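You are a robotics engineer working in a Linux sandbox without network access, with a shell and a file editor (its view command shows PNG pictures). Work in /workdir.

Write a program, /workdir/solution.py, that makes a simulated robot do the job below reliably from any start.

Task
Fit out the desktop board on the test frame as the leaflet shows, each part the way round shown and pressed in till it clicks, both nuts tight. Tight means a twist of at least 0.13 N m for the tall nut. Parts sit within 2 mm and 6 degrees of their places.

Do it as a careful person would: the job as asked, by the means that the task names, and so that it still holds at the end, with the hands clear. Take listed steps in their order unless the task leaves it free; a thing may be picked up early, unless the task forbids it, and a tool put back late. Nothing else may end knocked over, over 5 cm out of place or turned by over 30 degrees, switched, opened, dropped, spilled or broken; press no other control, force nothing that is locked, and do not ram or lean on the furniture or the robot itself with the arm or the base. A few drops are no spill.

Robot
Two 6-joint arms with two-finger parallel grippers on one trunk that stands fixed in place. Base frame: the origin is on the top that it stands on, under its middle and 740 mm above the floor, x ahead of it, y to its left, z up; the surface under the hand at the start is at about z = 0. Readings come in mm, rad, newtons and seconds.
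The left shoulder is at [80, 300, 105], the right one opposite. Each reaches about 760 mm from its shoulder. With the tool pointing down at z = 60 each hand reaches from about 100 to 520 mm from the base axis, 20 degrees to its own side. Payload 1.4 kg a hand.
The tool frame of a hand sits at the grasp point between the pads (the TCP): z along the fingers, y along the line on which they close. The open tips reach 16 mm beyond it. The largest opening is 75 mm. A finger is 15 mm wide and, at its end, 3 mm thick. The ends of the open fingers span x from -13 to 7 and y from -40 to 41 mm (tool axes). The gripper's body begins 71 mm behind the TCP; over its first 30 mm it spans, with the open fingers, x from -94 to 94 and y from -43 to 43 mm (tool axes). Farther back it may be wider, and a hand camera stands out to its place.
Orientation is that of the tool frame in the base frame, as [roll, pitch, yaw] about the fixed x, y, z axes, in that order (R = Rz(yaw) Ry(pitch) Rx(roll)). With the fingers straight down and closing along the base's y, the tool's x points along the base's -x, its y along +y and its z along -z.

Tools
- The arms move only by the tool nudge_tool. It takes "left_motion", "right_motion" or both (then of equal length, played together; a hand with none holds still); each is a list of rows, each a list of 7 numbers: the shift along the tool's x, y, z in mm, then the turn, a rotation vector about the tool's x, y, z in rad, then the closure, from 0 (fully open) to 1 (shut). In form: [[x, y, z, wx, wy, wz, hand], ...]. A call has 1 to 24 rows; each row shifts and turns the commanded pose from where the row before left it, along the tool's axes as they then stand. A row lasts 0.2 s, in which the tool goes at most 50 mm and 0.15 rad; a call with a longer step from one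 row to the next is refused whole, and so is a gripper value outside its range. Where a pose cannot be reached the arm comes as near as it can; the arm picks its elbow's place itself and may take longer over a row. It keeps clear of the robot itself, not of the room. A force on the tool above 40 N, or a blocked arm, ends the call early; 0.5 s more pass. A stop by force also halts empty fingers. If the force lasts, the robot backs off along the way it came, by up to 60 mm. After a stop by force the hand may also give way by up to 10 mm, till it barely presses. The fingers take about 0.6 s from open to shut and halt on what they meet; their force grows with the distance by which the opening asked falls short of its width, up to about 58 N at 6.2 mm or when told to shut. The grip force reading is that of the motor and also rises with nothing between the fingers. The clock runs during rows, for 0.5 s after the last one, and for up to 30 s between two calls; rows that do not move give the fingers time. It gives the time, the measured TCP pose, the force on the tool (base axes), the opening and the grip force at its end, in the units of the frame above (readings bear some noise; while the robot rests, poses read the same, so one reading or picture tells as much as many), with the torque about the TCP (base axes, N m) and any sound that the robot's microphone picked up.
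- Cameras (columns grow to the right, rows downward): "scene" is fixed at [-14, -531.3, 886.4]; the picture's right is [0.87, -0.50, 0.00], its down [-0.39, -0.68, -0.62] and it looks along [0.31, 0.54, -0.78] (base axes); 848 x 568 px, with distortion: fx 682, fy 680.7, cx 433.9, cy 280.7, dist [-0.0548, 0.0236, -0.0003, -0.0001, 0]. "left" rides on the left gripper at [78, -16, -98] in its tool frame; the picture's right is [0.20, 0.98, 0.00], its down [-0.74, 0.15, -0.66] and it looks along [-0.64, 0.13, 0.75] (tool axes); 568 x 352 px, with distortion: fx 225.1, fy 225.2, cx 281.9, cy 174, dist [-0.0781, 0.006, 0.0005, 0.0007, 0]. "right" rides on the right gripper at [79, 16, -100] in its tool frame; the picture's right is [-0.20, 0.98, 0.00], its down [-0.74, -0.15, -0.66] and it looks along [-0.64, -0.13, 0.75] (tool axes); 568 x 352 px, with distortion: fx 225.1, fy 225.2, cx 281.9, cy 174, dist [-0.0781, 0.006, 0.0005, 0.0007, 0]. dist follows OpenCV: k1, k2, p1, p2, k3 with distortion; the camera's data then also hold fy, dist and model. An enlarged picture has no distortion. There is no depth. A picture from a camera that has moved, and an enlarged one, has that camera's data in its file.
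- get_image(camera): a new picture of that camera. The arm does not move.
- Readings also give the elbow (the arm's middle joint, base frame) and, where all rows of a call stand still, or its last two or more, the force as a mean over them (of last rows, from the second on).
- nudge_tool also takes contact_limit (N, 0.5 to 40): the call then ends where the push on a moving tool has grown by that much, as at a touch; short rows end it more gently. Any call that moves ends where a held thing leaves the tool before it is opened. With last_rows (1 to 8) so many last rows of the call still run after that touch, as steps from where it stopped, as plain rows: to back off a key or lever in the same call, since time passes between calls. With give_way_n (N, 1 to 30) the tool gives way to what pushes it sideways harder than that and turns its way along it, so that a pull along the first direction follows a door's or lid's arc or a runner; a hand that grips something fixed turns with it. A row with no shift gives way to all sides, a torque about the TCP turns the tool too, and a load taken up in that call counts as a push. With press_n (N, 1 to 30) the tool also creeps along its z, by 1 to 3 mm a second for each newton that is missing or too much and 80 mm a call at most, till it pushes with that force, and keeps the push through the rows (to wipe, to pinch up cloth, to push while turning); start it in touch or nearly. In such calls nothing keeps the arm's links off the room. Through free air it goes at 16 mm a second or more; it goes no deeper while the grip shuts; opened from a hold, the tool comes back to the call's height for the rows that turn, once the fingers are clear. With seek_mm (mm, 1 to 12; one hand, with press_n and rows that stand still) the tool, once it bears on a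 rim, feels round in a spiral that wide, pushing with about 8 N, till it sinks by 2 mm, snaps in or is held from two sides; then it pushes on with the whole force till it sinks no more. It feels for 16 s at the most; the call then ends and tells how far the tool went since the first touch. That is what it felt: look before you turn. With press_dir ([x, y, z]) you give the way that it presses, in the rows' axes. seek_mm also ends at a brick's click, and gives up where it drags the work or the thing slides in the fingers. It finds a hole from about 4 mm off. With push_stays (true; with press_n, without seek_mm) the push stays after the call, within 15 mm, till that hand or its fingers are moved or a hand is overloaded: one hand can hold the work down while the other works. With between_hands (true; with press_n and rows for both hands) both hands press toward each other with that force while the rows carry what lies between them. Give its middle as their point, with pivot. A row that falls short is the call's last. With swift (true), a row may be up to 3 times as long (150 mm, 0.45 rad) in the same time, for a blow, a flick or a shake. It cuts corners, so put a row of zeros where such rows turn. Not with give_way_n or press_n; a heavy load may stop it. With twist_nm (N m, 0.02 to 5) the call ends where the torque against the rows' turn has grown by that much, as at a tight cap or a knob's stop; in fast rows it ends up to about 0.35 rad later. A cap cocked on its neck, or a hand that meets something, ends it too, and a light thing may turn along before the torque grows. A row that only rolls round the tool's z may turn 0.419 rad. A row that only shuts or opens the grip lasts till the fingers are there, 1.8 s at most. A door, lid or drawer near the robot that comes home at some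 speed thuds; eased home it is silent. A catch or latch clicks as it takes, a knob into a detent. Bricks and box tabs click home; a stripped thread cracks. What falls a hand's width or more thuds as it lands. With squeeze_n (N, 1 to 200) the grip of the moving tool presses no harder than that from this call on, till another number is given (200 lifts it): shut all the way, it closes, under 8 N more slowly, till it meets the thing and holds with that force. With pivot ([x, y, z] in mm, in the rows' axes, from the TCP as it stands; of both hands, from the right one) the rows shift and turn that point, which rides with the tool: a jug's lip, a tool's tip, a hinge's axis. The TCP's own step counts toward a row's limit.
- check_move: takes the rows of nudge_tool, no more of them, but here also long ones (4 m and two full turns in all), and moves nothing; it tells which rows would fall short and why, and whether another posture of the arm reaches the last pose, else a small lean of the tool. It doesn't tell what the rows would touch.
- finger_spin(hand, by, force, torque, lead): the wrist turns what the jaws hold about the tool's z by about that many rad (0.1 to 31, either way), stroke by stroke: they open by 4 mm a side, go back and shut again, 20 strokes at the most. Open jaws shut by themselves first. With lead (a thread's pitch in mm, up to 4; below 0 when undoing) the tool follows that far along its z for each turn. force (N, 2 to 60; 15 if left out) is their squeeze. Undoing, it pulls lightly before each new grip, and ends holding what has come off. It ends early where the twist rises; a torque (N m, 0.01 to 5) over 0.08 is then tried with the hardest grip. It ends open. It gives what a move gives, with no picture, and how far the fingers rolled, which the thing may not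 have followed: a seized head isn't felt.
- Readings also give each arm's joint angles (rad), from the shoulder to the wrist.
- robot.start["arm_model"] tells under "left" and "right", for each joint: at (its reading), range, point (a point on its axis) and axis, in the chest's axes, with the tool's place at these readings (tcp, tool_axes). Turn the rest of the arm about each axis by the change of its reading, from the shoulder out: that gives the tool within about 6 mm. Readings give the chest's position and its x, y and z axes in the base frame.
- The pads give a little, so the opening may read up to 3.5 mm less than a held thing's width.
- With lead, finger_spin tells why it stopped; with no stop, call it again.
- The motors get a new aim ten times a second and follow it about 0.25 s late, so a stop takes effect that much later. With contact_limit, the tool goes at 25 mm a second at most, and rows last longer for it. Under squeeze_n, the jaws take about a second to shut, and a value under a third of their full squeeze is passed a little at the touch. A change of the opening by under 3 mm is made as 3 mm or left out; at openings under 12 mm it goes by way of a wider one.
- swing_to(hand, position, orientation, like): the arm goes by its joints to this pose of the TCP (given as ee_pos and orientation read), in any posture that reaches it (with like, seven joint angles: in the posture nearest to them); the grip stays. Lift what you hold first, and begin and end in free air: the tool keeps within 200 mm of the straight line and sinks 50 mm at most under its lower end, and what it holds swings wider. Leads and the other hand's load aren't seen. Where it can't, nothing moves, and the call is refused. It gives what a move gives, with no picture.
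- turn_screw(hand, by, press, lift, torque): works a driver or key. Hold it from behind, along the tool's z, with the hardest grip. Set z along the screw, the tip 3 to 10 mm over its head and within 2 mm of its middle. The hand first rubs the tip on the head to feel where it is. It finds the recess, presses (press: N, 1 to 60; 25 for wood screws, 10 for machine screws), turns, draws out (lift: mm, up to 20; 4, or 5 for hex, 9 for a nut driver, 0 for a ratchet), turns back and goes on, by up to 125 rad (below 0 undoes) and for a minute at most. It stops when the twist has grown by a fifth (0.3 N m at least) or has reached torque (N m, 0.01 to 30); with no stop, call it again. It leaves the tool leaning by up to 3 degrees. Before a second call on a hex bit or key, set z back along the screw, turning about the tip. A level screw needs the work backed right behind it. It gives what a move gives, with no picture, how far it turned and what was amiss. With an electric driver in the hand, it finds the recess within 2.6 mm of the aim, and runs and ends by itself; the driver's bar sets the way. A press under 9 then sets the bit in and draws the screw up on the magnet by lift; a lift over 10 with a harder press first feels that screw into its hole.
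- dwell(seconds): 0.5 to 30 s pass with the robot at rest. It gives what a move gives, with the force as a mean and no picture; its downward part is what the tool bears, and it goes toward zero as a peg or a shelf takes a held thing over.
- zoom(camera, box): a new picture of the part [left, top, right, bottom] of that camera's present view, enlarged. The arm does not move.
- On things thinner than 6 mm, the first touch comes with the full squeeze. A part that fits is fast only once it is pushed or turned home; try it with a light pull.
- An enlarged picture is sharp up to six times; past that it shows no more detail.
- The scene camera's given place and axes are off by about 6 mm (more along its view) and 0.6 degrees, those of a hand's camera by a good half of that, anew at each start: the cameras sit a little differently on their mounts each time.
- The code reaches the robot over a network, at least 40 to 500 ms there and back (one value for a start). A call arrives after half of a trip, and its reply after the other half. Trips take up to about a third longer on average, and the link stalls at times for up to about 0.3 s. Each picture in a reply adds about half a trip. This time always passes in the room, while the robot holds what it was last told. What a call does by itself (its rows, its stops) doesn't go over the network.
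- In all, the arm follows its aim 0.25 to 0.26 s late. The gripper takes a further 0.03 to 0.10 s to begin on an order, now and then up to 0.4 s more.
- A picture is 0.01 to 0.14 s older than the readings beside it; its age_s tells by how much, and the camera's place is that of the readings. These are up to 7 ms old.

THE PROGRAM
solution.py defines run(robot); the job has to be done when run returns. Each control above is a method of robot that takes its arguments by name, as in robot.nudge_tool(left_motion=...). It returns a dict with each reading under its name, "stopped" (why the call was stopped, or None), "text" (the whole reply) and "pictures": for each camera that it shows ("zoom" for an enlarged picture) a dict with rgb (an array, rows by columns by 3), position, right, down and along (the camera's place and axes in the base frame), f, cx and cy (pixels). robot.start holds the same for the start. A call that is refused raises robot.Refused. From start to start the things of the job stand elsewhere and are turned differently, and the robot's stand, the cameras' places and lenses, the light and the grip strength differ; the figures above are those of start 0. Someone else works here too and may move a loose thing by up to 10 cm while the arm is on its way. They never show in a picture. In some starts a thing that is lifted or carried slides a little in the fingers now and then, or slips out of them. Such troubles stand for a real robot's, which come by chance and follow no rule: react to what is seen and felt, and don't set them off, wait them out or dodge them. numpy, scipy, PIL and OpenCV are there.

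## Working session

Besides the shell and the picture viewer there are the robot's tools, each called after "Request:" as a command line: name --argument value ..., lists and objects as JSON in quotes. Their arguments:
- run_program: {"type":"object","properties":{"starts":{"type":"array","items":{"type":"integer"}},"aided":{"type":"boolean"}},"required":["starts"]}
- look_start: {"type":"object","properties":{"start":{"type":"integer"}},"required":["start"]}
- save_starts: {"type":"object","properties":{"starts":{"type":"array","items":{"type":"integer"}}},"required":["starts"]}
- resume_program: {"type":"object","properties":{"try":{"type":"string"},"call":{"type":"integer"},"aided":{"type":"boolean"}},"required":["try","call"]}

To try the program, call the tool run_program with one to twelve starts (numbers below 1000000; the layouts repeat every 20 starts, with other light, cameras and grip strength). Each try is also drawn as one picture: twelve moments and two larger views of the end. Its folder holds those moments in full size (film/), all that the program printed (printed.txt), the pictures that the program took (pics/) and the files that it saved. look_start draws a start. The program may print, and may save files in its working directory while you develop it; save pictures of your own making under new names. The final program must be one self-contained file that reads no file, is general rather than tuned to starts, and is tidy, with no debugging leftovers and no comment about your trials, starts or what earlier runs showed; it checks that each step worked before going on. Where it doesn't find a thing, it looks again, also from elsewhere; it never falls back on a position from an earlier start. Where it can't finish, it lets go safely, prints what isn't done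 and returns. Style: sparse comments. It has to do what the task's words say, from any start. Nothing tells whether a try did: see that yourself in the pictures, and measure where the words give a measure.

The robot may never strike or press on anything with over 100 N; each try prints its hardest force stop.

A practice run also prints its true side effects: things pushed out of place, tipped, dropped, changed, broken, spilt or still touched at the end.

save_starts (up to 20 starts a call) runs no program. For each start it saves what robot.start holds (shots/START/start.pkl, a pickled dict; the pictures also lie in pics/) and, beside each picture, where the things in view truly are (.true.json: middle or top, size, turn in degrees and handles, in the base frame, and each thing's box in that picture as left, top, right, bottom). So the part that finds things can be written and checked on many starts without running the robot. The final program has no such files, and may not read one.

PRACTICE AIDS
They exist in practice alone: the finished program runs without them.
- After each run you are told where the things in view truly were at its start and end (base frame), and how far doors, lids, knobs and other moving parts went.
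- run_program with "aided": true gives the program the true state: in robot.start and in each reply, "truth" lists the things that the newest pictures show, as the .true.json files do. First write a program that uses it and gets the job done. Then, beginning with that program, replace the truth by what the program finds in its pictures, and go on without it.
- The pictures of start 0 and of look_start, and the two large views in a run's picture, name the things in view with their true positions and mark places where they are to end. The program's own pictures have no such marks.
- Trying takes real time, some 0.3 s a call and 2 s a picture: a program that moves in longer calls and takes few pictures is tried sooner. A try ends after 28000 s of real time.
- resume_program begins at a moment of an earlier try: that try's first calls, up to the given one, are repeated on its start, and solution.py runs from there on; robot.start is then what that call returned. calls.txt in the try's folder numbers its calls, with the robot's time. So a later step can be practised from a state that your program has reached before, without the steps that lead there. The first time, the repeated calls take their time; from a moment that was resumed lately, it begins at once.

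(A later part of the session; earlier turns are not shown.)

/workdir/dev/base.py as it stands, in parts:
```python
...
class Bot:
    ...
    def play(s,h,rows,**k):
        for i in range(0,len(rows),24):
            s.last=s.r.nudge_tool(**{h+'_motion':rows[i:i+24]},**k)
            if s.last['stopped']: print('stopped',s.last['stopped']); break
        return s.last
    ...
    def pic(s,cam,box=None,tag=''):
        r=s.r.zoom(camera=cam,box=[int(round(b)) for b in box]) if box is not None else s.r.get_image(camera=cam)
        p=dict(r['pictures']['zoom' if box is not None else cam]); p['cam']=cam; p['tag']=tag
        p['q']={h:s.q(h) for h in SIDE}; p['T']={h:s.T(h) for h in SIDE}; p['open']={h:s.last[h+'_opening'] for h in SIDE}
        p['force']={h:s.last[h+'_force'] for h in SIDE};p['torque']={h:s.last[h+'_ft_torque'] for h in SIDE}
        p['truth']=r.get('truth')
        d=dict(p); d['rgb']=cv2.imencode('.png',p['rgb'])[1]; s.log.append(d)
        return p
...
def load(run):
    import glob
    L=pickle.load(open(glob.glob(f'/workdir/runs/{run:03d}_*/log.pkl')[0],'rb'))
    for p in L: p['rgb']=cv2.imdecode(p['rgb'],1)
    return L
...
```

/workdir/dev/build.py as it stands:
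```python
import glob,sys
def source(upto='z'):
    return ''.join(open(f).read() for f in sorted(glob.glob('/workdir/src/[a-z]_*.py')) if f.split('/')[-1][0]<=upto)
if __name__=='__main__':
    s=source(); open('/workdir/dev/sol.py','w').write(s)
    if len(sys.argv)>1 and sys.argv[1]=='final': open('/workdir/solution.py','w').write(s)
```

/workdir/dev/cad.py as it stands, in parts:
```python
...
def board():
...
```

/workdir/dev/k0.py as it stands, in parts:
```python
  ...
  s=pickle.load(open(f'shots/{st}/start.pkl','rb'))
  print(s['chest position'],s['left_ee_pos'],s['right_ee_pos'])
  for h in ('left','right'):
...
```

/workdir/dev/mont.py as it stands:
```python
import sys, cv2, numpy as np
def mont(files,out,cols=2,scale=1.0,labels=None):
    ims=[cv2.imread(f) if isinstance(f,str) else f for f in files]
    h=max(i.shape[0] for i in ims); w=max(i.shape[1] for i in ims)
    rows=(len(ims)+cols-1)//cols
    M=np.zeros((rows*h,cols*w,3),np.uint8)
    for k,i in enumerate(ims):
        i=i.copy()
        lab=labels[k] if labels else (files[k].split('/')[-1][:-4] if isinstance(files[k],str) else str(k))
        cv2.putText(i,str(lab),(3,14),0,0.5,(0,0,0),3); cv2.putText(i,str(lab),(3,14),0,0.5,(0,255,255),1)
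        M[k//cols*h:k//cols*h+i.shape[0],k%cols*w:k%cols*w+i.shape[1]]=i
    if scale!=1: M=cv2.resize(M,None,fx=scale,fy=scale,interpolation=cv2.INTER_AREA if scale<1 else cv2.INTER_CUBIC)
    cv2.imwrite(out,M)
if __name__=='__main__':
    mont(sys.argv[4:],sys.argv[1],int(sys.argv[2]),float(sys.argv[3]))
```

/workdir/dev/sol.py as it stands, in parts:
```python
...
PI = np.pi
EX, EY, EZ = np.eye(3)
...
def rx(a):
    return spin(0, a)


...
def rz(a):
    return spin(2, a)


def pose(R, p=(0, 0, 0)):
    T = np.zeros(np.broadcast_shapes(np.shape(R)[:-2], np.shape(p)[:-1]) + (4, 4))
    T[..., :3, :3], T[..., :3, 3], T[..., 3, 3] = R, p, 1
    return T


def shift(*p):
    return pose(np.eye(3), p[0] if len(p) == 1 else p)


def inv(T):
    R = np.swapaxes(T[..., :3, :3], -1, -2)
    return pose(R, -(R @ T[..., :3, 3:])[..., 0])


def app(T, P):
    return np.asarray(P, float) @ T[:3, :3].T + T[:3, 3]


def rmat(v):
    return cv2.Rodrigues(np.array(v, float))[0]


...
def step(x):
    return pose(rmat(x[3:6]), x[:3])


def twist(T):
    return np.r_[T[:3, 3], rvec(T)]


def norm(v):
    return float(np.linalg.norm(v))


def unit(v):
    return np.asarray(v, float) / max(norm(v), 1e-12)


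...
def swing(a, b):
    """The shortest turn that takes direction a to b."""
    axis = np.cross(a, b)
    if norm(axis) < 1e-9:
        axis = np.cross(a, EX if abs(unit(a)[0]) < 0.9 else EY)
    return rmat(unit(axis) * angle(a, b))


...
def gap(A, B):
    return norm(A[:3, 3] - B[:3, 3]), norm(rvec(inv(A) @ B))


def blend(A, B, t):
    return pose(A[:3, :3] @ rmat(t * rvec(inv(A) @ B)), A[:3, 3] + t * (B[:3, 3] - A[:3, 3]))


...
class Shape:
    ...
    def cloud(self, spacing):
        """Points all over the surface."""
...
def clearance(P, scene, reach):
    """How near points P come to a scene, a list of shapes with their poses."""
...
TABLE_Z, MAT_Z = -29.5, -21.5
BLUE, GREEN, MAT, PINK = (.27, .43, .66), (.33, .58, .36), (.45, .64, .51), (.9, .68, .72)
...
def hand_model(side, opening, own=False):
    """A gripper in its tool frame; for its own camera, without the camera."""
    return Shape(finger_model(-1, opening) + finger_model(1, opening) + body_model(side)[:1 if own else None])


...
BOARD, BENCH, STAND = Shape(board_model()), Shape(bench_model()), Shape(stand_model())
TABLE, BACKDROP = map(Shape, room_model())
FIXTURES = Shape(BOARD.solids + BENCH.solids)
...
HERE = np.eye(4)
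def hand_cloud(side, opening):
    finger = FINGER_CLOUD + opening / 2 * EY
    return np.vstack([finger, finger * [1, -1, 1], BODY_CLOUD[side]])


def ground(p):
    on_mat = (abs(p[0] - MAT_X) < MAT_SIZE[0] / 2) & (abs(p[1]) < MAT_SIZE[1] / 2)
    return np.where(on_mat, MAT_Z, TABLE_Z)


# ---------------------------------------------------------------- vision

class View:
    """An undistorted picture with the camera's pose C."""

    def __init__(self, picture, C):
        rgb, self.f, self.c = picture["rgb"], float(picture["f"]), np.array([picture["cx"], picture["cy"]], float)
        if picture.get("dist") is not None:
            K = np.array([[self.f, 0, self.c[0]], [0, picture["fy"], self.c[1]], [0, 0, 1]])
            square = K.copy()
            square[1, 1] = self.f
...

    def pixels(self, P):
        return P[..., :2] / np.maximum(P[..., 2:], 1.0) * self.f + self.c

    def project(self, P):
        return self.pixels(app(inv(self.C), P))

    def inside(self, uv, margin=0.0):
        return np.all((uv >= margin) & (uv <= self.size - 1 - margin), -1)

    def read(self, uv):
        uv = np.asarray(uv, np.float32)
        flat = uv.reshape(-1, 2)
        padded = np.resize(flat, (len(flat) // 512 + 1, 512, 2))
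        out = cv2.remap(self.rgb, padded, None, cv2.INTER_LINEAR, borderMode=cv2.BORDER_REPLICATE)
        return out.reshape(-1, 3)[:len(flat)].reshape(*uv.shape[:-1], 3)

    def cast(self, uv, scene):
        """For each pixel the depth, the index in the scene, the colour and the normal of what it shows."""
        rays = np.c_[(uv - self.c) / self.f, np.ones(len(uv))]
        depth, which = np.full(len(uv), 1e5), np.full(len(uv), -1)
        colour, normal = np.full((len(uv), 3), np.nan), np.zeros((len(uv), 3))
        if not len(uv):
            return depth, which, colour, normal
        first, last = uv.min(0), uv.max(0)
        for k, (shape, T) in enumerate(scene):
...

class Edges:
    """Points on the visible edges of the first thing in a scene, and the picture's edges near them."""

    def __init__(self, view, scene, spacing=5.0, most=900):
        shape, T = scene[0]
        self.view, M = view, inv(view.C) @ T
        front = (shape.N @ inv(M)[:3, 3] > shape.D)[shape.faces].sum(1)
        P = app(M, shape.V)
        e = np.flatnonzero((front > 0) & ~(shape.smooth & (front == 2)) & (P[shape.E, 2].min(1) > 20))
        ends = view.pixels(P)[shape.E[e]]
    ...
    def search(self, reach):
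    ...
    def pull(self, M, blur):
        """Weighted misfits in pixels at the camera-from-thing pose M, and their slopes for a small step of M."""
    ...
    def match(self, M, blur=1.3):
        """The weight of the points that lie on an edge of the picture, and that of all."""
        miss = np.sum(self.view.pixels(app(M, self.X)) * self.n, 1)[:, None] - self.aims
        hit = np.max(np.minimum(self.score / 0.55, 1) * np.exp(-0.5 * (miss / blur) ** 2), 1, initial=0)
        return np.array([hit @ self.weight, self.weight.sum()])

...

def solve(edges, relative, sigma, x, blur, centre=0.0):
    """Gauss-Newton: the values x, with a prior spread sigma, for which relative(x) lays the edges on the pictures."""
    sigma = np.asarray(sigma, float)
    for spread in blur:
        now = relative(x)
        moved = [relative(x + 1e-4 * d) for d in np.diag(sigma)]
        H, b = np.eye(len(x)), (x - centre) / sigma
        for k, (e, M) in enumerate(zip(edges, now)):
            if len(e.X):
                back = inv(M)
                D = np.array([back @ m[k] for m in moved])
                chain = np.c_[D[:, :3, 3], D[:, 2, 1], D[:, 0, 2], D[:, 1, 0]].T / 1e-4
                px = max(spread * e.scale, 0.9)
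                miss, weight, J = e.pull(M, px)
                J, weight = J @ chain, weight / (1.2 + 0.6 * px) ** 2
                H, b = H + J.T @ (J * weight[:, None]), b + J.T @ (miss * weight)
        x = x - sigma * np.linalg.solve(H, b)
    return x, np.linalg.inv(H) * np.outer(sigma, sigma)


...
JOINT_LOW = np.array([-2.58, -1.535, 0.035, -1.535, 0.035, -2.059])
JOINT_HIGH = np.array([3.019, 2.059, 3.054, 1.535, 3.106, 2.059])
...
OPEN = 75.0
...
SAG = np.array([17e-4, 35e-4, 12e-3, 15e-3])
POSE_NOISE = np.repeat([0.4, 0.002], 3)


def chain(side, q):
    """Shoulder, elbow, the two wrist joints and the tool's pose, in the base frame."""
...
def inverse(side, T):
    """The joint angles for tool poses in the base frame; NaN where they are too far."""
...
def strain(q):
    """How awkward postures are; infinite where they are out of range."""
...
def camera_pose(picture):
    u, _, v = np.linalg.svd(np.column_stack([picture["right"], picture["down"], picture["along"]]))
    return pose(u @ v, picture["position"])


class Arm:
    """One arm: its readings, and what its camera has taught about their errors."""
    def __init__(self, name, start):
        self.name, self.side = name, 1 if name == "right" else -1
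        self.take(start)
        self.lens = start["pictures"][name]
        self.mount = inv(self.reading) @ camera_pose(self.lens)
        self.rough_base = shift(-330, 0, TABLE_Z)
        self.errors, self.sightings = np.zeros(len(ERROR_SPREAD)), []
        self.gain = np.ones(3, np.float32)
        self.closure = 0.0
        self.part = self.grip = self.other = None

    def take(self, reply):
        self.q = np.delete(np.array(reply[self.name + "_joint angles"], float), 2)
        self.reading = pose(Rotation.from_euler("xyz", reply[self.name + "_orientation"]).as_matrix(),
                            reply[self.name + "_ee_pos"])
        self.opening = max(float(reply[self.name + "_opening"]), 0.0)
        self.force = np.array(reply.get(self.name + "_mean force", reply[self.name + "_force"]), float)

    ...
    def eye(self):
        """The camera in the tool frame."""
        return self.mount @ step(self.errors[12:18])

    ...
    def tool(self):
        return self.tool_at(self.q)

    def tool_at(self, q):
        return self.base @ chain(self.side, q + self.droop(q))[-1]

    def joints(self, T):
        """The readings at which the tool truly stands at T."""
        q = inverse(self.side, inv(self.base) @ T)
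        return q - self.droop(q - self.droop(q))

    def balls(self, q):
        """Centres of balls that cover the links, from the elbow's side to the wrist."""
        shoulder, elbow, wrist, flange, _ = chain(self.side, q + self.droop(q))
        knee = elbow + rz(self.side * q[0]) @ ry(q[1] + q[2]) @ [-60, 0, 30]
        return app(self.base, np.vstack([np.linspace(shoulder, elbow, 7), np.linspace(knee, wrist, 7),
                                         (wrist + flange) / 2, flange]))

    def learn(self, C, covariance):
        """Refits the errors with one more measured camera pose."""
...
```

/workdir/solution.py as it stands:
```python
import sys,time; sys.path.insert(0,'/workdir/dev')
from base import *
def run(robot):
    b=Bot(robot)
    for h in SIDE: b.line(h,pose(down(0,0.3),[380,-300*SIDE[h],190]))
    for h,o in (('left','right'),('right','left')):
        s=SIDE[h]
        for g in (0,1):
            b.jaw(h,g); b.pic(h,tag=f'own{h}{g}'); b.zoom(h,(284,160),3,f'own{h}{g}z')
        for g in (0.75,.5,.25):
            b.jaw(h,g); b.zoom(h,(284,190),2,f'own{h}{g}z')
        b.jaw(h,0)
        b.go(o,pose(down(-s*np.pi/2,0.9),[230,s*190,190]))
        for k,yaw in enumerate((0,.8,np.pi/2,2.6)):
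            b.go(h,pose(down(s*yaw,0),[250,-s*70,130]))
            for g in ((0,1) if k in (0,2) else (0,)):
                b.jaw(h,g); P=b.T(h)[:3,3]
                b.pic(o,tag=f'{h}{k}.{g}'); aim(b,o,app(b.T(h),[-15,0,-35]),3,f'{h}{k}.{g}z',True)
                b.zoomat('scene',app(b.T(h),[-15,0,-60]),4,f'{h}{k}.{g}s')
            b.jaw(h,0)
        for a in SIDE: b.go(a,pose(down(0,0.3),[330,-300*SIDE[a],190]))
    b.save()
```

```bash
cd /workdir; python3 - <<'E'
s=open('src/c_vision.py').read()
a=s.index('class View:'); b=s.index('    def pixels(self, P):')
s=s[:a]+'''class Camera:
    """A pinhole camera at pose C."""

    def __init__(self, C, f, size=(568, 352), c=None):
        self.C, self.f, self.size = C, f, np.array(size, float)
        self.c = self.size / 2 if c is None else np.array(c, float)

'''+s[b:]
a=s.index('    def read(self, uv):'); b=s.index('    def cast(self, uv, scene):')
read=s[a:b]; s=s[:a]+s[b:]
s=s.replace('class Edges:','''class View(Camera):
    """An undistorted picture. Views of one stand share the error of their pose, whose spread is doubt."""

    def __init__(self, picture, C, gain=1.0):
        rgb = np.ascontiguousarray(picture["rgb"])
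        super().__init__(C, float(picture["f"]), rgb.shape[1::-1], (picture["cx"], picture["cy"]))
        if picture.get("dist") is not None:
            K = np.array([[self.f, 0, self.c[0]], [0, self.f, self.c[1]], [0, 0, 1]])
            rgb = cv2.undistort(rgb, K, np.array(picture["dist"], float))
        self.rgb = cv2.GaussianBlur(rgb.astype(np.float32) * np.float32(gain / 255), (0, 0), 0.7)
        self.stand, self.doubt, self.rough = object(), np.diag(POSE_NOISE * 1.5), C
        self.own, self.others = [], []

    def hidden_by(self):
        return [(shape, self.C @ T) for shape, T in self.own] + self.others

'''+read+'''
class Edges:''')
s=s.replace('''# ---------------------------------------------------------------- vision
''','''# ---------------------------------------------------------------- vision

POSE_NOISE = np.repeat([0.4, 0.002], 3)

''')
a=s.index('def solve(')
s=s[:a]+'''def solve(edges, relative, x, blurs):
    """Gauss-Newton: the values x, of unit spread, for which relative(x) lays the edges on the pictures."""
    for blur in blurs:
        now = relative(x)
        moved = np.array([relative(x + 1e-4 * d) for d in np.eye(len(x))])
        H, b = np.eye(len(x)), x.copy()
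        for k, (e, M) in enumerate(zip(edges, now)):
            if len(e.X):
                D = inv(M) @ moved[:, k]
                px = max(blur * e.scale, 0.9)
                miss, weight, J = e.pull(M, px)
                J = J @ np.c_[D[:, :3, 3], D[:, 2, 1], D[:, 0, 2], D[:, 1, 0]].T / 1e-4
                weight = weight / (1.2 + 0.6 * px) ** 2
                H, b = H + J.T @ (J * weight[:, None]), b + J.T @ (miss * weight)
        x = x - np.linalg.solve(H, b)
    return x, np.linalg.inv(H)


def stages(start, end=0.25):
    """Blurs in mm, from coarse to fine."""
    return np.geomspace(max(start, end), end, 2 + int(np.log(max(start / end, 1)) / np.log(1.9)))


def share(matches):
    hit, total = np.sum([np.zeros(2), *matches], 0)
    return hit / (total + 3)


def fit_camera(view, doubt, blur, scene):
    """Moves a view so that the fixtures lie on its picture. Gives the share of edges met, and the covariance."""
    start, x = view.C, np.zeros(6)
    for b in stages(blur, 0.3):
        edges = Edges(view, [(FIXTURES, HERE)] + scene + view.hidden_by())
        x, covariance = solve([edges.search(2.5 * b * edges.scale)], lambda x: [inv(start @ step(doubt @ x))], x,
                              [b, b, 0.8 * b, 0.6 * b])
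        view.C = start @ step(doubt @ x)
    return share([edges.match(inv(view.C))]), doubt @ covariance @ doubt.T


def greenness(rgb):
    return np.log((rgb[..., 1] + 0.02) / (np.maximum(rgb[..., 0], rgb[..., 2]) + 0.02))


def plane(low, high, cell, z):
    x, y = np.meshgrid(*(np.arange(a, b, cell) for a, b in zip(low, high)), indexing="ij")
    return np.stack([x, y, np.broadcast_to(z, x.shape)], -1)


def find_mat(view):
    """Where the green mat with the test frame on it seems to lie, as a level pose."""
    cell, span = 4.0, np.array([200, 300])
    P = plane(-span - 220, span + 220, cell, MAT_Z)
    uv = view.project(P)
    seen = np.clip((greenness(view.read(uv)) - 0.07) / 0.04, -1, 1) * view.inside(uv)
    best = []
    for yaw in np.radians(np.arange(-18, 19, 2)):
        x, y = np.moveaxis(plane(-span, span, cell, 0) @ rz(yaw), -1, 0)[:2]
        green = (ground((x, y)) == MAT_Z) & ((abs(x) > 104) | (abs(y) > 124))
        score = cv2.matchTemplate(seen.astype(np.float32), np.where(green, 1, -0.5).astype(np.float32), cv2.TM_CCORR)
        i = np.unravel_index(score.argmax(), score.shape)
        best.append((score[i], yaw, *(np.array(i) * cell - 220)))
    _, yaw, x, y = max(best)
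    return pose(rz(yaw), (x, y, 0))
'''
open('src/c_vision.py','w').write(s)
s=open('src/d_arm.py').read()
s=s.replace("POSE_NOISE = np.repeat([0.4, 0.002], 3)\n","")
s=s.replace('''        self.mount = inv(self.reading) @ camera_pose(self.lens)
''','''        self.mount = self.stated_mount = inv(self.reading) @ camera_pose(self.lens)
''')
s=s.replace('''        self.part = self.grip = self.other = None
''','''        self.load = self.other = None
''')
a=s.index('    def take(self'); b=s.index('        self.opening = max')
s=s[:a]+'''    def place(self, reading):
        self.reading, q = reading, inverse(self.side, reading)
        if np.all(abs(q - self.q) < 0.1):
            self.q = q

    def take(self, reply):
        self.q = np.delete(np.array(reply[self.name + "_joint angles"], float), 2)
        self.place(pose(Rotation.from_euler("xyz", reply[self.name + "_orientation"]).as_matrix(),
                        reply[self.name + "_ee_pos"]))
'''+s[b:]
s+='''

class Posture:
    """The room that an arm takes at readings q; a load is a shape and its pose in the tool frame."""
    LINK = 42.0

    def __init__(self, arm, q, opening, load=None):
        self.tool, self.balls = arm.tool_at(q), arm.balls(q)
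        self.hand = self.cloud = app(self.tool, hand_cloud(arm.side, opening))
        self.shapes = [(hand_model(arm.side, round(opening)), self.tool)]
        if load:
            self.shapes.append((load[0], self.tool @ load[1]))
            self.cloud = np.vstack([self.hand, app(self.tool @ load[1], load[0].cloud(4))])

    def from_balls(self, balls):
        return float(np.min(np.linalg.norm(self.cloud[::3, None] - balls, axis=-1))) - self.LINK

    def room(self, scene, reach):
        return min(clearance(self.cloud, scene, reach), self.from_balls(self.balls[2:12]),
                   clearance(self.balls[8:], scene, reach + self.LINK) - self.LINK)

    def links_apart(self, other):
        links = np.min(np.linalg.norm(self.balls[:, None] - other.balls, axis=-1)) - 2 * self.LINK
        return min(links, self.from_balls(other.balls), other.from_balls(self.balls)) - 10

    def apart(self, other, reach):
        return min(self.links_apart(other), clearance(self.cloud, other.shapes, reach))
'''
open('src/d_arm.py','w').write(s)
E
cat > src/e_rig.py <<'E'


# ---------------------------------------------------------------- moving and looking

SAFE_Z, MARGIN = 50.0, 12.0
AIM = unit([0, -0.42, 1])


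class Trouble(Exception):
    """A step did not work."""


def outlooks():
    """Camera orientations that look down at the origin along AIM."""
    k = np.arange(170)
    height, around = 1 - 0.85 * k / len(k), 2.4 * k
    sides = np.c_[np.sqrt(1 - height ** 2) * np.cos(around), np.sqrt(1 - height ** 2) * np.sin(around), height]
    return np.array([swing(EZ, -d) @ rz(roll) @ swing(AIM, EZ) for d in sides for roll in np.arange(16) * PI / 8])


OUTLOOKS = outlooks()


class Rig:
    """The robot's controls, with collision-checked moves."""

    def __init__(self, robot):
        self.robot, self.things, self.chance = robot, [], np.random.default_rng(0)
        self.left, self.right = self.arms = Arm("left", robot.start), Arm("right", robot.start)
        self.left.other, self.right.other = self.right, self.left

    def call(self, control, **arguments):
        try:
            reply = getattr(self.robot, control)(**arguments)
        except self.robot.Refused as refusal:
            raise Trouble(f"{control} was refused: {refusal}") from refusal
        if "left_ee_pos" in reply:
            for arm in self.arms:
                arm.take(reply)
        return reply

    def loose(self, *but):
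        return [(t.shape, t.T) for t in self.things if t.T is not None and t.holder is None and t not in but]

    def scene(self, *but):
        return [(FIXTURES, HERE), (TABLE, HERE), (BACKDROP, HERE), (STAND, self.left.base)] + self.loose(*but)

    @staticmethod
    def posture(arm, q=None):
        return Posture(arm, arm.q if q is None else q, arm.opening, arm.load and (arm.load.shape, arm.load.in_hand))

    def play(self, arm, path, **options):
        """Moves through joint readings, one row each."""
        poses = [arm.reading, *chain(arm.side, np.array(path))[-1]]
        rows = [[*map(float, twist(inv(A) @ B)), arm.closure] for A, B in zip(poses, poses[1:])]
        for i in range(0, len(rows), 24):
            reply = self.call("nudge_tool", **{arm.name + "_motion": rows[i:i + 24]}, **options)
            if reply["stopped"]:
                break
        return reply

    def line(self, arm, T, stride=25.0, rest=0, **options):
        """Moves the tool straight to T."""
        start = arm.tool
        distance, turn = gap(start, T)
        n = int(max(distance / stride, turn / 0.12)) + 1
        path = arm.joints(np.array([blend(start, T, min(k / n, 1)) for k in range(1, n + rest + 1)]))
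        if not np.all((path > JOINT_LOW) & (path < JOINT_HIGH)):
            raise Trouble(f"the {arm.name} arm cannot go straight there")
        return self.play(arm, path, **options)

    def jaws(self, arm, opening, **options):
        arm.closure = float(np.clip(1 - opening / OPEN, 0, 1))
        return self.call("nudge_tool", **{arm.name + "_motion": [[0, 0, 0, 0, 0, 0, arm.closure]]}, **options)

    @staticmethod
    def divide(arm, corners, stride, turn):
        """Joint readings along a way through corners, in steps of at most stride mm and turn rad."""
        fine = np.vstack([np.linspace(a, b, 40) for a, b in zip(corners, corners[1:])])
        T = chain(arm.side, fine)[-1]
        D = inv(T[:-1]) @ T[1:]
        steps = np.maximum(np.linalg.norm(D[:, :3, 3], axis=1) / stride,
                           Rotation.from_matrix(D[:, :3, :3]).magnitude() / turn)
        along = np.r_[0, np.cumsum(steps)]
        marks = np.linspace(0, along[-1], int(along[-1]) + 2)
        return np.array([np.interp(marks, along, q) for q in fine.T]).T

    def route(self, arm, goal):
        """Corners of a free way to the readings goal, which climbs steeply from low ends."""
        scene, other = self.scene(), self.posture(arm.other)

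        def survey(q):
            posture = self.posture(arm, q)
            return np.array([min(posture.room(scene, MARGIN), posture.apart(other, MARGIN)), posture.cloud[:, 2].min()])

        def free(corners):
            path = self.divide(arm, corners, 10, 0.08)
            for k in sorted(range(1, len(path) - 1), key=lambda k: -(k & -k)):
                least = np.minimum(ends[0] + k * slope, ends[1] + (len(path) - 1 - k) * slope)
                if np.any(survey(path[k]) < np.minimum(least, [MARGIN - 2, SAFE_Z])):
                    return False
            return True

        def raised(q, by):
            lifted = arm.joints(shift(0, 0, by) @ arm.tool_at(q))
            return lifted if np.isfinite(strain(lifted)) else q - [0, by / 400, 0, 0, 0, 0]

        ends, slope = [survey(q) - [1.5, 6] for q in (arm.q, goal)], np.array([1.0, 3.5])
        middle = (arm.q + goal) / 2
        vias = [[]] + [via for by in (40, 80, 140) for via in (
            [raised(middle, by)], [raised(goal, by)], [raised(arm.q, by)], [raised(arm.q, by), raised(goal, by)])]
        for k in range(150):
            detour = middle + self.chance.normal(0, 0.2 + k / 300, 6) - [0, 0.2, 0, 0, 0, 0]
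            vias.append([raised(arm.q, 50), detour, raised(goal, 50)] if k % 3 else [detour])
        for via in vias:
            if all(np.isfinite(strain(q)) for q in via) and free([arm.q, *via, goal]):
                return [arm.q, *via, goal]
        return None

    def travel(self, arm, goal):
        corners = self.route(arm, goal)
        if corners is None:
            raise Trouble(f"no free way for the {arm.name} arm")
        stopped = self.play(arm, self.divide(arm, corners, 45, 0.14)[1:])["stopped"]
        if stopped:
            raise Trouble(f"the {arm.name} arm was stopped: {stopped}")

    def park(self, arm):
        """Takes an arm out of the other one's way."""
        goal = np.array([-0.45, 0.05, 1.25, 1.45, PI / 2, 0])
        if np.max(abs(goal - arm.q)[:3]) > 0.15:
            self.travel(arm, goal)

    def viewpoint(self, arm, points, distances, cost, but=()):
        """Readings from which the camera sees the points, by least cost(directions to the camera, readings)."""
        centre = (points.min(0) + points.max(0)) / 2
        C = np.concatenate([pose(OUTLOOKS, centre - d * OUTLOOKS @ AIM) for d in distances])
        q = arm.joints(C @ inv(arm.eye))
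        total = strain(q) + cost(-C[:, :3, :3] @ AIM, q) + 0.15 * np.max(abs(q - arm.q), 1)
        total += np.repeat(0.25 * np.arange(len(distances)), len(OUTLOOKS))
        scene, other, best = self.scene(), self.posture(arm.other), (np.inf, None)
        cover = self.loose(*but) + [(FIXTURES, HERE)] + other.shapes[:1]
        for k in np.argsort(np.nan_to_num(total, nan=np.inf))[:400]:
            if not total[k] < best[0]:
                break
            posture = self.posture(arm, q[k])
            if (posture.cloud[:, 2].min() > 25 and posture.room(scene, 20) >= 20
                    and posture.apart(other, 25) >= 25):
                best = min(best, (total[k] + 3 * self.hidden(C[k], points, cover, other.balls), k))
        if best[1] is None:
            raise Trouble(f"the {arm.name} camera finds no place to look from")
        return q[best[1]]

    @staticmethod
    def hidden(C, points, cover, balls):
        """The share of the points that a camera at C cannot see."""
        camera, P = Camera(C, 225.0), app(inv(C), points)
        behind = camera.cast(camera.pixels(P), cover)[0] < P[:, 2] - 2
        B = app(inv(C), balls)
        t = np.clip(P @ B.T / np.sum(P * P, 1, keepdims=True), 0, 1)
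        return np.mean(behind | (np.linalg.norm(t[..., None] * P[:, None] - B, axis=-1).min(1) < Posture.LINK))

    def snap(self, arm, box=None, stand=None):
        """A picture from the arm's camera, of the box if given."""
        if box is None:
            picture = self.call("get_image", camera=arm.name)["pictures"][arm.name]
        else:
            picture = self.call("zoom", camera=arm.name, box=[int(round(b)) for b in box])["pictures"]["zoom"]
        arm.place(camera_pose(picture) @ inv(arm.stated_mount))
        view = View(picture, arm.tool @ arm.eye, arm.gain)
        view.arm, view.stand = arm, stand or view.stand
        view.own = [(hand_model(arm.side, round(2 * arm.opening) / 2, True), inv(arm.eye))]
        view.others = [(hand_model(arm.other.side, round(arm.other.opening)), arm.other.tool)]
        return view

    def shoot(self, arm, points, spare=8.0, stand=None):
        """A picture enlarged on the points, with spare mm around them."""
        lens, P = arm.lens, app(inv(arm.tool @ arm.eye), points)
        P[:, 2] = np.maximum(P[:, 2], 0.6 * np.hypot(P[:, 0], P[:, 1]))
        K = np.array([[lens["f"], 0, lens["cx"]], [0, lens["f"], lens["cy"]], [0, 0, 1]])
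        size = np.array(lens["rgb"].shape[1::-1], float)
        uv = cv2.projectPoints(P, np.zeros(3), np.zeros(3), K, np.array(lens["dist"], float))[0][:, 0]
        pad = spare * lens["f"] / P[:, 2].mean()
        low, high = np.clip(uv.min(0) - pad, 0, size), np.clip(uv.max(0) + pad, 0, size)
        half = size / 2 * np.clip(np.max((high - low) / size), 1 / 6, 0.95)
        centre = np.clip((low + high) / 2, half, size - half)
        return self.snap(arm, [*(centre - half), *(centre + half)], stand)
E
cat > src/f_survey.py <<'E'


# ---------------------------------------------------------------- calibration and survey

WIDE = [95, 0, 473, 234]
# Targets on an arm's own side: x, y, distance, the way to the camera, and the wrist's roll.
BOARD_LOOKS = ((0, 10, 250, (-0.3, 0.3, 1), -1.3), (0, 0, 220, (-0.9, 0.2, 1), -0.2), (0, 10, 230, (0, 0.9, 1), 1.3))
AREA_LOOKS = ((-130, 60, 290, (0, 0, 1), 0.6), (30, 200, 270, (0, 0, 1), 0), (-120, 210, 300, (0.2, -0.2, 1), -1.2),
              (30, 380, 280, (0, 0, 1), -0.6), (-110, 420, 300, (0.2, 0.2, 1), 1.2), (-20, 300, 330, (0, 0, 1), 1.5))


class Surveyor(Rig):
    """Learns the arms' errors from pictures of the fingers and the board."""

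    def look_down(self, arm, x, y, distance, way, roll):
        way = unit(np.array(way) * [1, -arm.side, 1])
        self.travel(arm, self.viewpoint(arm, np.array([[x, -arm.side * y, MAT_Z + 25]]), [distance, distance + 40],
                                        lambda ways, q: 8 * (1 - ways @ way) + 0.5 * abs(q[:, 5] - roll)))

    def fit_mount(self, arm, views):
        """Finds the camera's true place on the hand from the fingers' outlines."""
        spread, found = np.array([4, 4, 7, 0.006, 0.006, 0.006]), []
        behind = (TABLE, pose(rx(PI), (0, 0, 200)))
        for depth in -1.3, 0, 1.3:
            x = np.array([0, 0, depth, 0, 0, 0])
            for blur in stages(4, 0.2):
                for view in views:
                    view.C = arm.stated_mount @ step(spread * x)
                edges = [Edges(view, [(view.own[0][0], HERE), behind], 4) for view in views]
                edges = [e.search(2.5 * blur * e.scale) for e in edges]
                x = solve(edges, lambda x: [inv(arm.stated_mount @ step(spread * x))] * len(edges), x, [blur] * 4)[0]
            mount = arm.stated_mount @ step(spread * x)
            found.append((share([e.match(inv(mount)) for e in edges]), depth, mount))
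        quality, _, mount = max(found)
        if quality > 0.6:
            arm.mount = mount
        return quality > 0.6

    def register(self, arm, view):
        """Fits a view to the fixtures and lets the arm learn from it."""
        doubt = arm.doubt()
        blur = float(np.sqrt(np.trace(doubt[:3, :3]) + 250 ** 2 * np.trace(doubt[3:, 3:])))
        start, found = view.C, []
        for way in ((0, 0), (1, 0), (-1, 0), (0, 1), (0, -1))[:5 if blur > 4 else 1]:
            view.C = start @ pose(rmat([*np.multiply(way, min(blur, 15) / 300), 0]))
            found.append((*fit_camera(view, 3 * np.linalg.cholesky(doubt), min(0.7 * blur, 9), self.loose()), view.C))
            if found[-1][0] > 0.62:
                break
        quality, covariance, C = max(found, key=lambda f: f[0])
        if quality > 0.45:
            arm.learn(C, covariance)
        view.C = view.rough = C if quality > 0.45 else start
        return quality > 0.45

    def meet_board(self, arm):
        """The first sight of the board, and of the arm's own fingers."""
        for x, y, way in (0, 0, (-0.25, 0.1, 1)), (20, 80, (-0.2, 0.3, 1)), (0, -70, (-0.5, 0.5, 1)):
            self.look_down(arm, x, y, 400, way, 0)
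            view = self.snap(arm)
            green = view.rgb[greenness(view.rgb) > 0.1]
            if len(green) > 2000:
                arm.gain *= np.float32(np.array(MAT) / np.median(green, 0))
            fingers = []
            for opening in 30, OPEN:
                self.jaws(arm, opening)
                fingers.append(self.snap(arm, [154, 110, 414, 271]))
            if self.fit_mount(arm, fingers):
                view = self.snap(arm)
                arm.rough_base = inv(find_mat(view)) @ arm.rough_base
                view.C = arm.tool @ arm.eye
                if self.register(arm, view):
                    return
        raise Trouble("the board is not to be seen")

    def survey(self, arm, looks):
        views = []
        for look in looks:
            self.look_down(arm, *look)
            views.append(self.snap(arm, WIDE))
            self.register(arm, views[-1])
        return views

    def calibrate(self):
        views = []
        self.park(self.right)
        for arm in self.arms:
            self.meet_board(arm)
            if not arm.other.sightings:
                arm.other.rough_base = arm.base
            views += self.survey(arm, BOARD_LOOKS + AREA_LOOKS)
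            self.park(arm)
        return views
E
cat > dev/proxy.py <<'E'
import pickle,cv2,numpy as np,time,glob,copy
class Log:
    """wraps robot, logs every call"""
    def __init__(s,r):
        s.r=r; s.start=r.start; s.Refused=r.Refused; s.f=open('calls.pkl','wb'); s.n=0; s.t=0; s.put(('start',{},r.start))
    def put(s,rec):
        rep=dict(rec[2])
        if rep.get('pictures'): rep['pictures']={k:{**p,'rgb':cv2.imencode('.png',p['rgb'])[1]} for k,p in rep['pictures'].items()}
        pickle.dump((rec[0],rec[1],rep),s.f); s.f.flush()
    def __getattr__(s,name):
        def f(**k):
            try: rep=getattr(s.r,name)(**k)
            except s.Refused as e: s.put((name,k,{'refused':str(e)})); raise
            s.n+=1; s.t=rep.get('t',s.t); s.put((name,k,rep)); return rep
        return f
def records(path):
    if not path.endswith('.pkl'): path=glob.glob(f'/workdir/runs/{int(path):03d}_*/calls.pkl')[0]
    f=open(path,'rb'); out=[]
    while True:
        try: out.append(pickle.load(f))
        except EOFError: return out
def dec(rep):
    rep=dict(rep)
    if rep.get('pictures'): rep['pictures']={k:{**p,'rgb':cv2.imdecode(p['rgb'],1)} for k,p in rep['pictures'].items()}
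    return rep
class End(BaseException): pass
class Replay:
    class Refused(Exception): pass
    def __init__(s,run,upto=None):
        s.R=records(str(run))[:upto]; s.start=dec(s.R[0][2]); s.n=0; s.t=0
    def __getattr__(s,name):
        def f(**k):
            s.n+=1
            if s.n>=len(s.R): raise End('log ends')
            n,a,rep=s.R[s.n]
            if n!=name: raise End(f'diverged at {s.n}: {name} vs {n}')
            if 'refused' in rep: raise s.Refused(rep['refused'])
            s.t=rep.get('t',s.t); return dec(rep)
        return f
E
cat > dev/dbg.py <<'E'
import sys,time; sys.path.insert(0,'/workdir/dev')
import sol
from sol import *
from proxy import *
from mont import mont
np.set_printoptions(precision=2,suppress=True,linewidth=170)
def draw(view,scene,scale=1,which=None,text=None):
    im=cv2.resize(np.ascontiguousarray((np.clip(view.rgb[...,::-1],0,1)*255).astype(np.uint8)),None,fx=scale,fy=scale,interpolation=cv2.INTER_CUBIC)
    for k in (range(len(scene)) if which is None else which):
        e=Edges(view,[scene[k]]+scene[:k]+scene[k+1:],spacing=4/scale,most=4000)
        for u in e.uv: cv2.circle(im,tuple(np.round(((u+.5)*scale-.5)).astype(int)),0,(255,0,255) if k%2==0 else (0,255,255),-1)
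    if text: cv2.putText(im,text,(3,im.shape[0]-6),0,.5,(0,0,0),3); cv2.putText(im,text,(3,im.shape[0]-6),0,.5,(0,255,255),1)
    return im
def tw(T): v=twist(T); return np.r_[v[:3],np.degrees(v[3:])]
def wrap(owner,name,after):
    f=getattr(owner,name)
    def g(*a,**k):
        t=time.process_time(); r=f(*a,**k); after(r,time.process_time()-t,*a,**k); return r
    setattr(owner,name,g)
E
python3 dev/build.py; cat > /tmp/t.py <<'E'
import sys; sys.path.insert(0,'/workdir/dev')
from dbg import *
class Fake:
    class Refused(Exception): pass
    def __init__(s,n): s.start=pickle.load(open(f'/workdir/shots/{n}/start.pkl','rb')); s.st=dict(s.start); s.t=0
    def nudge_tool(s,**k):
        for h,sd in(('left',-1),('right',1)):
            if h+'_motion' in k:
                T=pose(Rotation.from_euler('xyz',s.st[h+'_orientation']).as_matrix(),s.st[h+'_ee_pos'])
                for r in k[h+'_motion']:
                    assert norm(r[:3])<=50 and norm(r[3:6])<=.15,r
                    T=T@step(np.array(r[:6])); s.t+=.2
                s.t+=.8; s.st[h+'_opening']=75*(1-r[6]); s.st[h+'_ee_pos']=T[:3,3]; s.st[h+'_orientation']=Rotation.from_matrix(T[:3,:3]).as_euler('xyz'); s.st[h+'_joint angles']=np.insert(inverse(sd,T),2,0)
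        return dict(s.st)
if __name__=='__main__':
  f=Fake(1); r=Surveyor(f); r.park(r.right); print(r.right.reading[:3,3])
  for a in r.arms:
    r.look_down(a,0,0,400,(-.25,.1,1),0); print(a.q,(a.tool@a.eye)[:3,3],a.tool[:3,3])
    for b in r.arms: b.rough_base=shift(-355,100,TABLE_Z)
    for l in BOARD_LOOKS+AREA_LOOKS:
        t=time.time(); r.look_down(a,*l); print(l,a.q,(a.tool@a.eye)[:3,3].round(),a.tool[:3,3].round(),round(f.t),round(time.time()-t,2))
    r.park(a)
E
cp /tmp/t.py dev/fake.py; python3 dev/fake.py
```

```text
[ 333.99 -432.35  253.07]
[ 0.37 -0.34  1.65  1.35  1.14  1.33] [-149.8   104.04  359.5 ] [-86.79 113.83 249.66]
(0, 10, 250, (-0.3, 0.3, 1), -1.3) [ 1.36  0.51  1.27  1.14  2.17 -1.22] [-94.  75. 226.] [-81.  12. 116.] 11 0.1
(0, 0, 220, (-0.9, 0.2, 1), -0.2) [ 1.2   0.55  1.13  1.04  2.   -0.38] [-118.   97.  162.] [-52.   7. 101.] 13 0.07
(0, 10, 230, (0, 0.9, 1), 1.3) [0.41 0.49 1.56 0.79 0.74 0.99] [-25. 146. 187.] [ 21. 102.  77.] 18 0.1
(-130, 60, 290, (0, 0, 1), 0.6) [0.61 0.   1.69 1.25 1.09 1.33] [-148.  128.  285.] [-114.  136.  163.] 20 0.07
(30, 200, 270, (0, 0, 1), 0) [0.14 0.06 1.63 1.26 1.2  1.61] [ 10. 218. 272.] [ 14. 255. 151.] 22 0.07
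(-120, 210, 300, (0.2, -0.2, 1), -1.2) [ 1.44 -0.59  2.02  1.45  1.92 -1.78] [-139.  280.  294.] [-176.  245.  178.] 30 0.11
(30, 380, 280, (0, 0, 1), -0.6) [ 0.65 -0.1   1.8   1.35  2.03 -1.55] [-25. 370. 278.] [-19. 333. 157.] 32 0.07Traceback (most recent call last):
  File "/workdir/dev/fake.py", line 21, in <module>
    t=time.time(); r.look_down(a,*l); print(l,a.q,(a.tool@a.eye)[:3,3].round(),a.tool[:3,3].round(),round(f.t),round(time.time()-t,2))
                   ~~~~~~~~~~~^^^^^^
  File "/workdir/dev/sol.py", line 973, in look_down
    self.travel(arm, self.viewpoint(arm, np.array([[x, -arm.side * y, MAT_Z + 25]]), [distance, distance + 40],
                     ~~~~~~~~~~~~~~^^^^^^^^^^^^^^^^^^^^^^^^^^^^^^^^^^^^^^^^^^^^^^^^^^^^^^^^^^^^^^^^^^^^^^^^^^^^
                                    lambda ways, q: 8 * (1 - ways @ way) + 0.5 * abs(q[:, 5] - roll)))
                                    ^^^^^^^^^^^^^^^^^^^^^^^^^^^^^^^^^^^^^^^^^^^^^^^^^^^^^^^^^^^^^^^^^
  File "/workdir/dev/sol.py", line 920, in viewpoint
    raise Trouble(f"the {arm.name} camera finds no place to look from")
sol.Trouble: the left camera finds no place to look from
```

```bash
cd /workdir; cat > /tmp/t.py <<'E'
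import sys; sys.path.insert(0,'/workdir/dev')
from fake import *
f=Fake(1); r=Surveyor(f); r.park(r.right); a=r.left
for b in r.arms: b.rough_base=shift(-355,100,TABLE_Z)
centre=np.array([-110,420,3.5]); C=pose(OUTLOOKS,centre-300*OUTLOOKS@AIM); q=a.joints(C@inv(a.eye)); w=-C[:,:3,:3]@AIM
tot=strain(q)+8*(1-w[:,2]); o=r.posture(a.other)
print(np.isfinite(tot).sum())
for k in np.argsort(np.nan_to_num(tot,nan=np.inf))[:200:10]:
    p=r.posture(a,q[k]); print(q[k],round(tot[k],2),w[k],[round(v) for v in(p.cloud[:,2].min(),clearance(p.cloud,r.scene(),20),p.from_balls(p.balls[2:12]),clearance(p.balls[8:],r.scene(),62)-42,p.apart(o,25))])
E
python3 /tmp/t.py
```

```text
21
[ 2.81  0.69  2.47  1.43  1.66 -0.32] 5.07 [-0.87 -0.25  0.43] [-60, -40, -26, 8, 25]
[2.89 0.66 2.48 1.45 1.7  0.75] 6.4 [-0.94  0.14  0.3 ] [-66, -37, 13, 14, 25]
[-2.52  0.95  2.31  1.48  1.27  0.76] 7.92 [-0.82  0.54  0.17] [-102, -72, 29, -36, 25]
[ 2.77 -0.22  2.5   1.99  1.7  -3.04] inf [-0.93 -0.32  0.15] [20, -35, -28, 20, 25]
[-0.65  1.15  0.46  2.6   1.28 -2.87] inf [0.47 0.87 0.16] [22, 20, -13, 20, 25]
[-1.01 -0.85  2.05  1.74  1.22  2.06] inf [-0.07  0.07  0.99] [164, 20, 34, 20, 25]
[ 0.2   0.07  1.42  1.83  1.67 -0.69] inf [-0.07  0.07  0.99] [170, 20, 46, 20, 25]
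[-0.53 -0.81  2.    1.66  1.41  2.43] inf [-0. -0.  1.] [166, 20, 52, 20, 25]
[ 0.29  0.16  1.36  1.88  1.72 -0.68] inf [-0. -0.  1.] [166, 20, 42, 20, 25]
[-0.09  0.58  0.91  2.11  1.59  0.18] inf [ 0.19 -0.12  0.97] [155, 20, 2, 20, 25]
[ 1.1  -0.49  2.    1.77  2.01 -1.05] inf [-0.2  -0.03  0.98] [157, 20, 48, 20, 25]
[-0.19  0.01  1.43  1.79  1.52 -0.05] inf [-0.2  -0.03  0.98] [171, 20, 32, 20, 25]
[ 1.01 -0.1   1.84  1.79  2.   -0.83] inf [-0.12 -0.23  0.96] [150, 20, 46, 20, 25]
[-1.12 -0.02  1.75  1.79  1.15  0.7 ] inf [-0.06  0.23  0.97] [151, 20, 46, 20, 25]
[ 0.25 -0.51  1.83  1.68  1.68 -1.77] inf [-0.06  0.23  0.97] [169, 20, 69, 20, 25]
[-1.52 -0.34  2.05  1.77  1.06  0.53] inf [-0.27  0.11  0.95] [140, 20, 35, 20, 25]
[ 0.75 -0.55  1.93  1.68  1.91 -0.99] inf [-0.27  0.11  0.95] [157, 20, 55, 20, 25]
[-0.71  0.01  1.54  1.84  1.35  1.37] inf [0.26 0.1  0.96] [157, 20, 51, 20, 25]
[-0.37  0.6   0.93  2.13  1.39 -0.49] inf [0.1  0.31 0.94] [138, 20, 2, 20, 25]
[-1.09 -0.06  1.75  1.81  1.19  1.23] inf [0.1  0.31 0.94] [146, 20, 49, 20, 25]
```

```bash
cd /workdir; python3 - <<'E'
s=open('src/e_rig.py').read()
s=s.replace('AIM = unit([0, -0.42, 1])\n','')
a=s.index('def outlooks'); b=s.index('class Rig')
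s=s[:a]+'''def outlooks():
    """Ways from a target to the camera, and camera turns that show it clear of the fingers, ahead or to a side."""
    k = np.arange(150)
    height, around = 1 - 0.85 * k / len(k), 2.4 * k
    ways = np.c_[np.sqrt(1 - height ** 2) * np.cos(around), np.sqrt(1 - height ** 2) * np.sin(around), height]
    local = np.array([rz(roll) @ swing((aside, -0.42, 1), EZ) for aside in (0, -0.6, 0.6)
                      for roll in np.arange(14) * PI / 7])
    return np.repeat(ways, len(local), 0), np.concatenate([swing(EZ, -way) @ local for way in ways])


WAYS, OUTLOOKS = outlooks()


'''+s[b:]
s=s.replace('''        C = np.concatenate([pose(OUTLOOKS, centre - d * OUTLOOKS @ AIM) for d in distances])
        q = arm.joints(C @ inv(arm.eye))
        total = strain(q) + cost(-C[:, :3, :3] @ AIM, q) + 0.15 * np.max(abs(q - arm.q), 1)
''','''        C = np.concatenate([pose(OUTLOOKS, centre + d * WAYS) for d in distances])
        q, ways = arm.joints(C @ inv(arm.eye)), np.tile(WAYS, (len(distances), 1))
        total = strain(q) + cost(ways, q) + 0.15 * np.max(abs(q - arm.q), 1) + 2 * np.sum(ways * C[:, :3, 2], 1) + 2
''').replace("[:400]","[:600]")
open('src/e_rig.py','w').write(s)
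s=open('src/f_survey.py').read()
s=s.replace('WIDE = [95, 0, 473, 234]\n','')
a=s.index('BOARD_LOOKS ='); b=s.index('class Surveyor')
s=s[:a]+'''BOARD_LOOKS = ((0, 10, 250, (-0.3, 0.3, 1), -1.3), (0, 0, 220, (-0.9, 0.2, 1), -0.2), (0, 10, 230, (0, 0.9, 1), 1.3))
AREA_LOOKS = ((-140, 80, 270, (0, 0, 1), 0.8), (30, 220, 260, (0, 0, 1), 0.8), (20, 390, 260, (0, 0, 1), 0.8),
              (-130, 410, 250, (0, 0.2, 1), 1.2), (-130, 240, 250, (0.1, 0, 1), -1.2), (-20, 300, 280, (0, 0, 1), -1.2))


'''+s[b:]
s=s.replace('''        way = unit(np.array(way) * [1, -arm.side, 1])
        self.travel(arm, self.viewpoint(arm, np.array([[x, -arm.side * y, MAT_Z + 25]]), [distance, distance + 40],
                                        lambda ways, q: 8 * (1 - ways @ way) + 0.5 * abs(q[:, 5] - roll)))
''','''        way, target = unit(np.array(way) * [1, -arm.side, 1]), np.array([[x, -arm.side * y, MAT_Z + 10]])
        self.travel(arm, self.viewpoint(arm, target, [distance, distance - 45],
                                        lambda ways, q: 8 * (1 - ways @ way) + 0.5 * abs(q[:, 5] - roll)))
        return target
''')
s=s.replace('''            self.look_down(arm, *look)
            views.append(self.snap(arm, WIDE))
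''','''            views.append(self.shoot(arm, self.look_down(arm, *look), 125))
''')
open('src/f_survey.py','w').write(s)
E
python3 dev/build.py; python3 dev/fake.py
```

```text
[ 333.99 -432.35  253.07]
[ 0.55 -0.09  1.36  1.19  0.96  0.57] [-158.85  110.33  338.63] [-67.15  43.08 282.09]
(0, 10, 250, (-0.3, 0.3, 1), -1.3) [ 1.36  0.51  1.32  1.08  2.18 -1.16] [-99.  79. 207.] [-82.  13. 100.] 9 0.74
(0, 0, 220, (-0.9, 0.2, 1), -0.2) [ 1.33  0.82  0.89  1.23  2.31 -0.17] [-160.   56.  129.] [-71. -15.  72.] 11 0.6
(0, 10, 230, (0, 0.9, 1), 1.3) [0.46 0.29 1.88 0.5  0.89 1.36] [-47. 123. 183.] [ 1. 99. 68.] 16 0.59
(-140, 80, 270, (0, 0, 1), 0.8) [0.75 0.15 1.56 0.94 1.09 0.98] [-161.   99.  257.] [-89.  60. 160.] 18 0.07
(30, 220, 260, (0, 0, 1), 0.8) [0.13 0.34 1.37 1.04 0.97 0.82] [ 10. 239. 247.] [ 90. 230. 149.] 20 0.09
(20, 390, 260, (0, 0, 1), 0.8) [-0.38  0.19  1.54  1.06  1.06  0.89] [ 20. 390. 248.] [ 81. 429. 144.] 22 0.08
(-130, 410, 250, (0, 0.2, 1), 1.2) [-0.99 -0.5   2.2   1.15  1.19  1.21] [-102.  446.  234.] [-109.  502.  121.] 24 0.08
(-130, 240, 250, (0.1, 0, 1), -1.2) [ 1.36 -0.17  1.99  1.03  2.11 -1.2 ] [-130.  240.  238.] [-121.  167.  135.] 33 0.11
(-20, 300, 280, (0, 0, 1), -1.2) [ 0.82  0.04  1.67  1.08  2.08 -1.3 ] [-20. 300. 268.] [ 20. 238. 165.] 34 0.07
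[ 0.05 -0.14  1.45  1.22  0.85  0.77] [-125.41  -72.75  361.3 ] [-22.23 -52.92 287.46]
(0, 10, 250, (-0.3, 0.3, 1), -1.3) [ 1.11 -0.02  1.92  1.06  2.06 -1.24] [-78. -55. 221.] [-67.   4. 108.] 46 0.85
(0, 0, 220, (-0.9, 0.2, 1), -0.2) [ 1.1   0.12  1.89  0.88  2.22 -0.2 ] [-160.  -37.  135.] [-63.  23.  76.] 49 0.58
(0, 10, 230, (0, 0.9, 1), 1.3) [-0.16  0.4   1.82  1.21  0.78  1.1 ] [  25. -121.  189.] [  11. -103.   62.] 54 0.54
(-140, 80, 270, (0, 0, 1), 0.8) [-0.   -0.26  1.95  1.16  1.03  0.8 ] [-140.  -80.  258.] [-66. -88. 154.] 56 0.07
(30, 220, 260, (0, 0, 1), 0.8) [-0.44  0.29  1.41  1.13  1.03  0.81] [  30. -220.  248.] [  93. -260.  144.] 58 0.08
(20, 390, 260, (0, 0, 1), 0.8) [-0.88  0.48  1.15  1.2   1.04  0.82] [  20. -390.  248.] [  59. -453.  144.] 60 0.08
(-130, 410, 250, (0, 0.2, 1), 1.2) [-1.43  0.1   1.73  1.06  1.08  1.01] [-127. -447.  236.] [-140. -504.  121.] 62 0.07
(-130, 240, 250, (0.1, 0, 1), -1.2) [ 0.56 -0.38  2.14  1.16  2.13 -1.08] [-130. -240.  238.] [ -68. -200.  133.] 70 0.09
(-20, 300, 280, (0, 0, 1), -1.2) [ 0.09  0.16  1.53  1.2   2.13 -1.11] [ -20. -300.  268.] [  53. -291.  163.] 71 0.07
```

```bash
cd /workdir; sed -i 's/np.array(\[\[x, -arm.side \* y, MAT_Z + 10\]\])/np.array([[x, -arm.side * y, 10]])/' src/f_survey.py; python3 dev/build.py; cat > dev/hooks.py <<'E'
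from dbg import *
import os
def install(verbose=True):
    def reg(r,dt,self,arm,view):
        e=Edges(view,[(FIXTURES,HERE)]+view.hidden_by()).search(3); q=share([e.match(inv(view.C))])
        print(arm.name[0],'reg',r,f'{q:.2f}',tw(inv(arm.tool@arm.eye)@view.C),'pre',tw(inv(view.pre)@view.C),f'{dt:.1f}s')
    f=Surveyor.register
    def g(self,arm,view): view.pre=view.C; return f(self,arm,view)
    Surveyor.register=g
    if verbose:
        wrap(Surveyor,'register',reg)
        wrap(Surveyor,'fit_mount',lambda r,dt,self,arm,views:print(arm.name,'mount',r,tw(inv(arm.stated_mount)@arm.mount),f'{dt:.1f}s'))
E
cat > solution.py <<'E'
import sys; sys.path.insert(0,'/workdir/dev')
from hooks import *
def run(robot):
    install(False); t=time.time(); robot=Log(robot); r=Surveyor(robot)
    r.calibrate()
    for a in r.arms: print(len(a.sightings),tw(inv(a.base)),np.degrees(a.errors[:6]))
    print(robot.t,time.time()-t,time.process_time())
E
```

```text
(no output)
```

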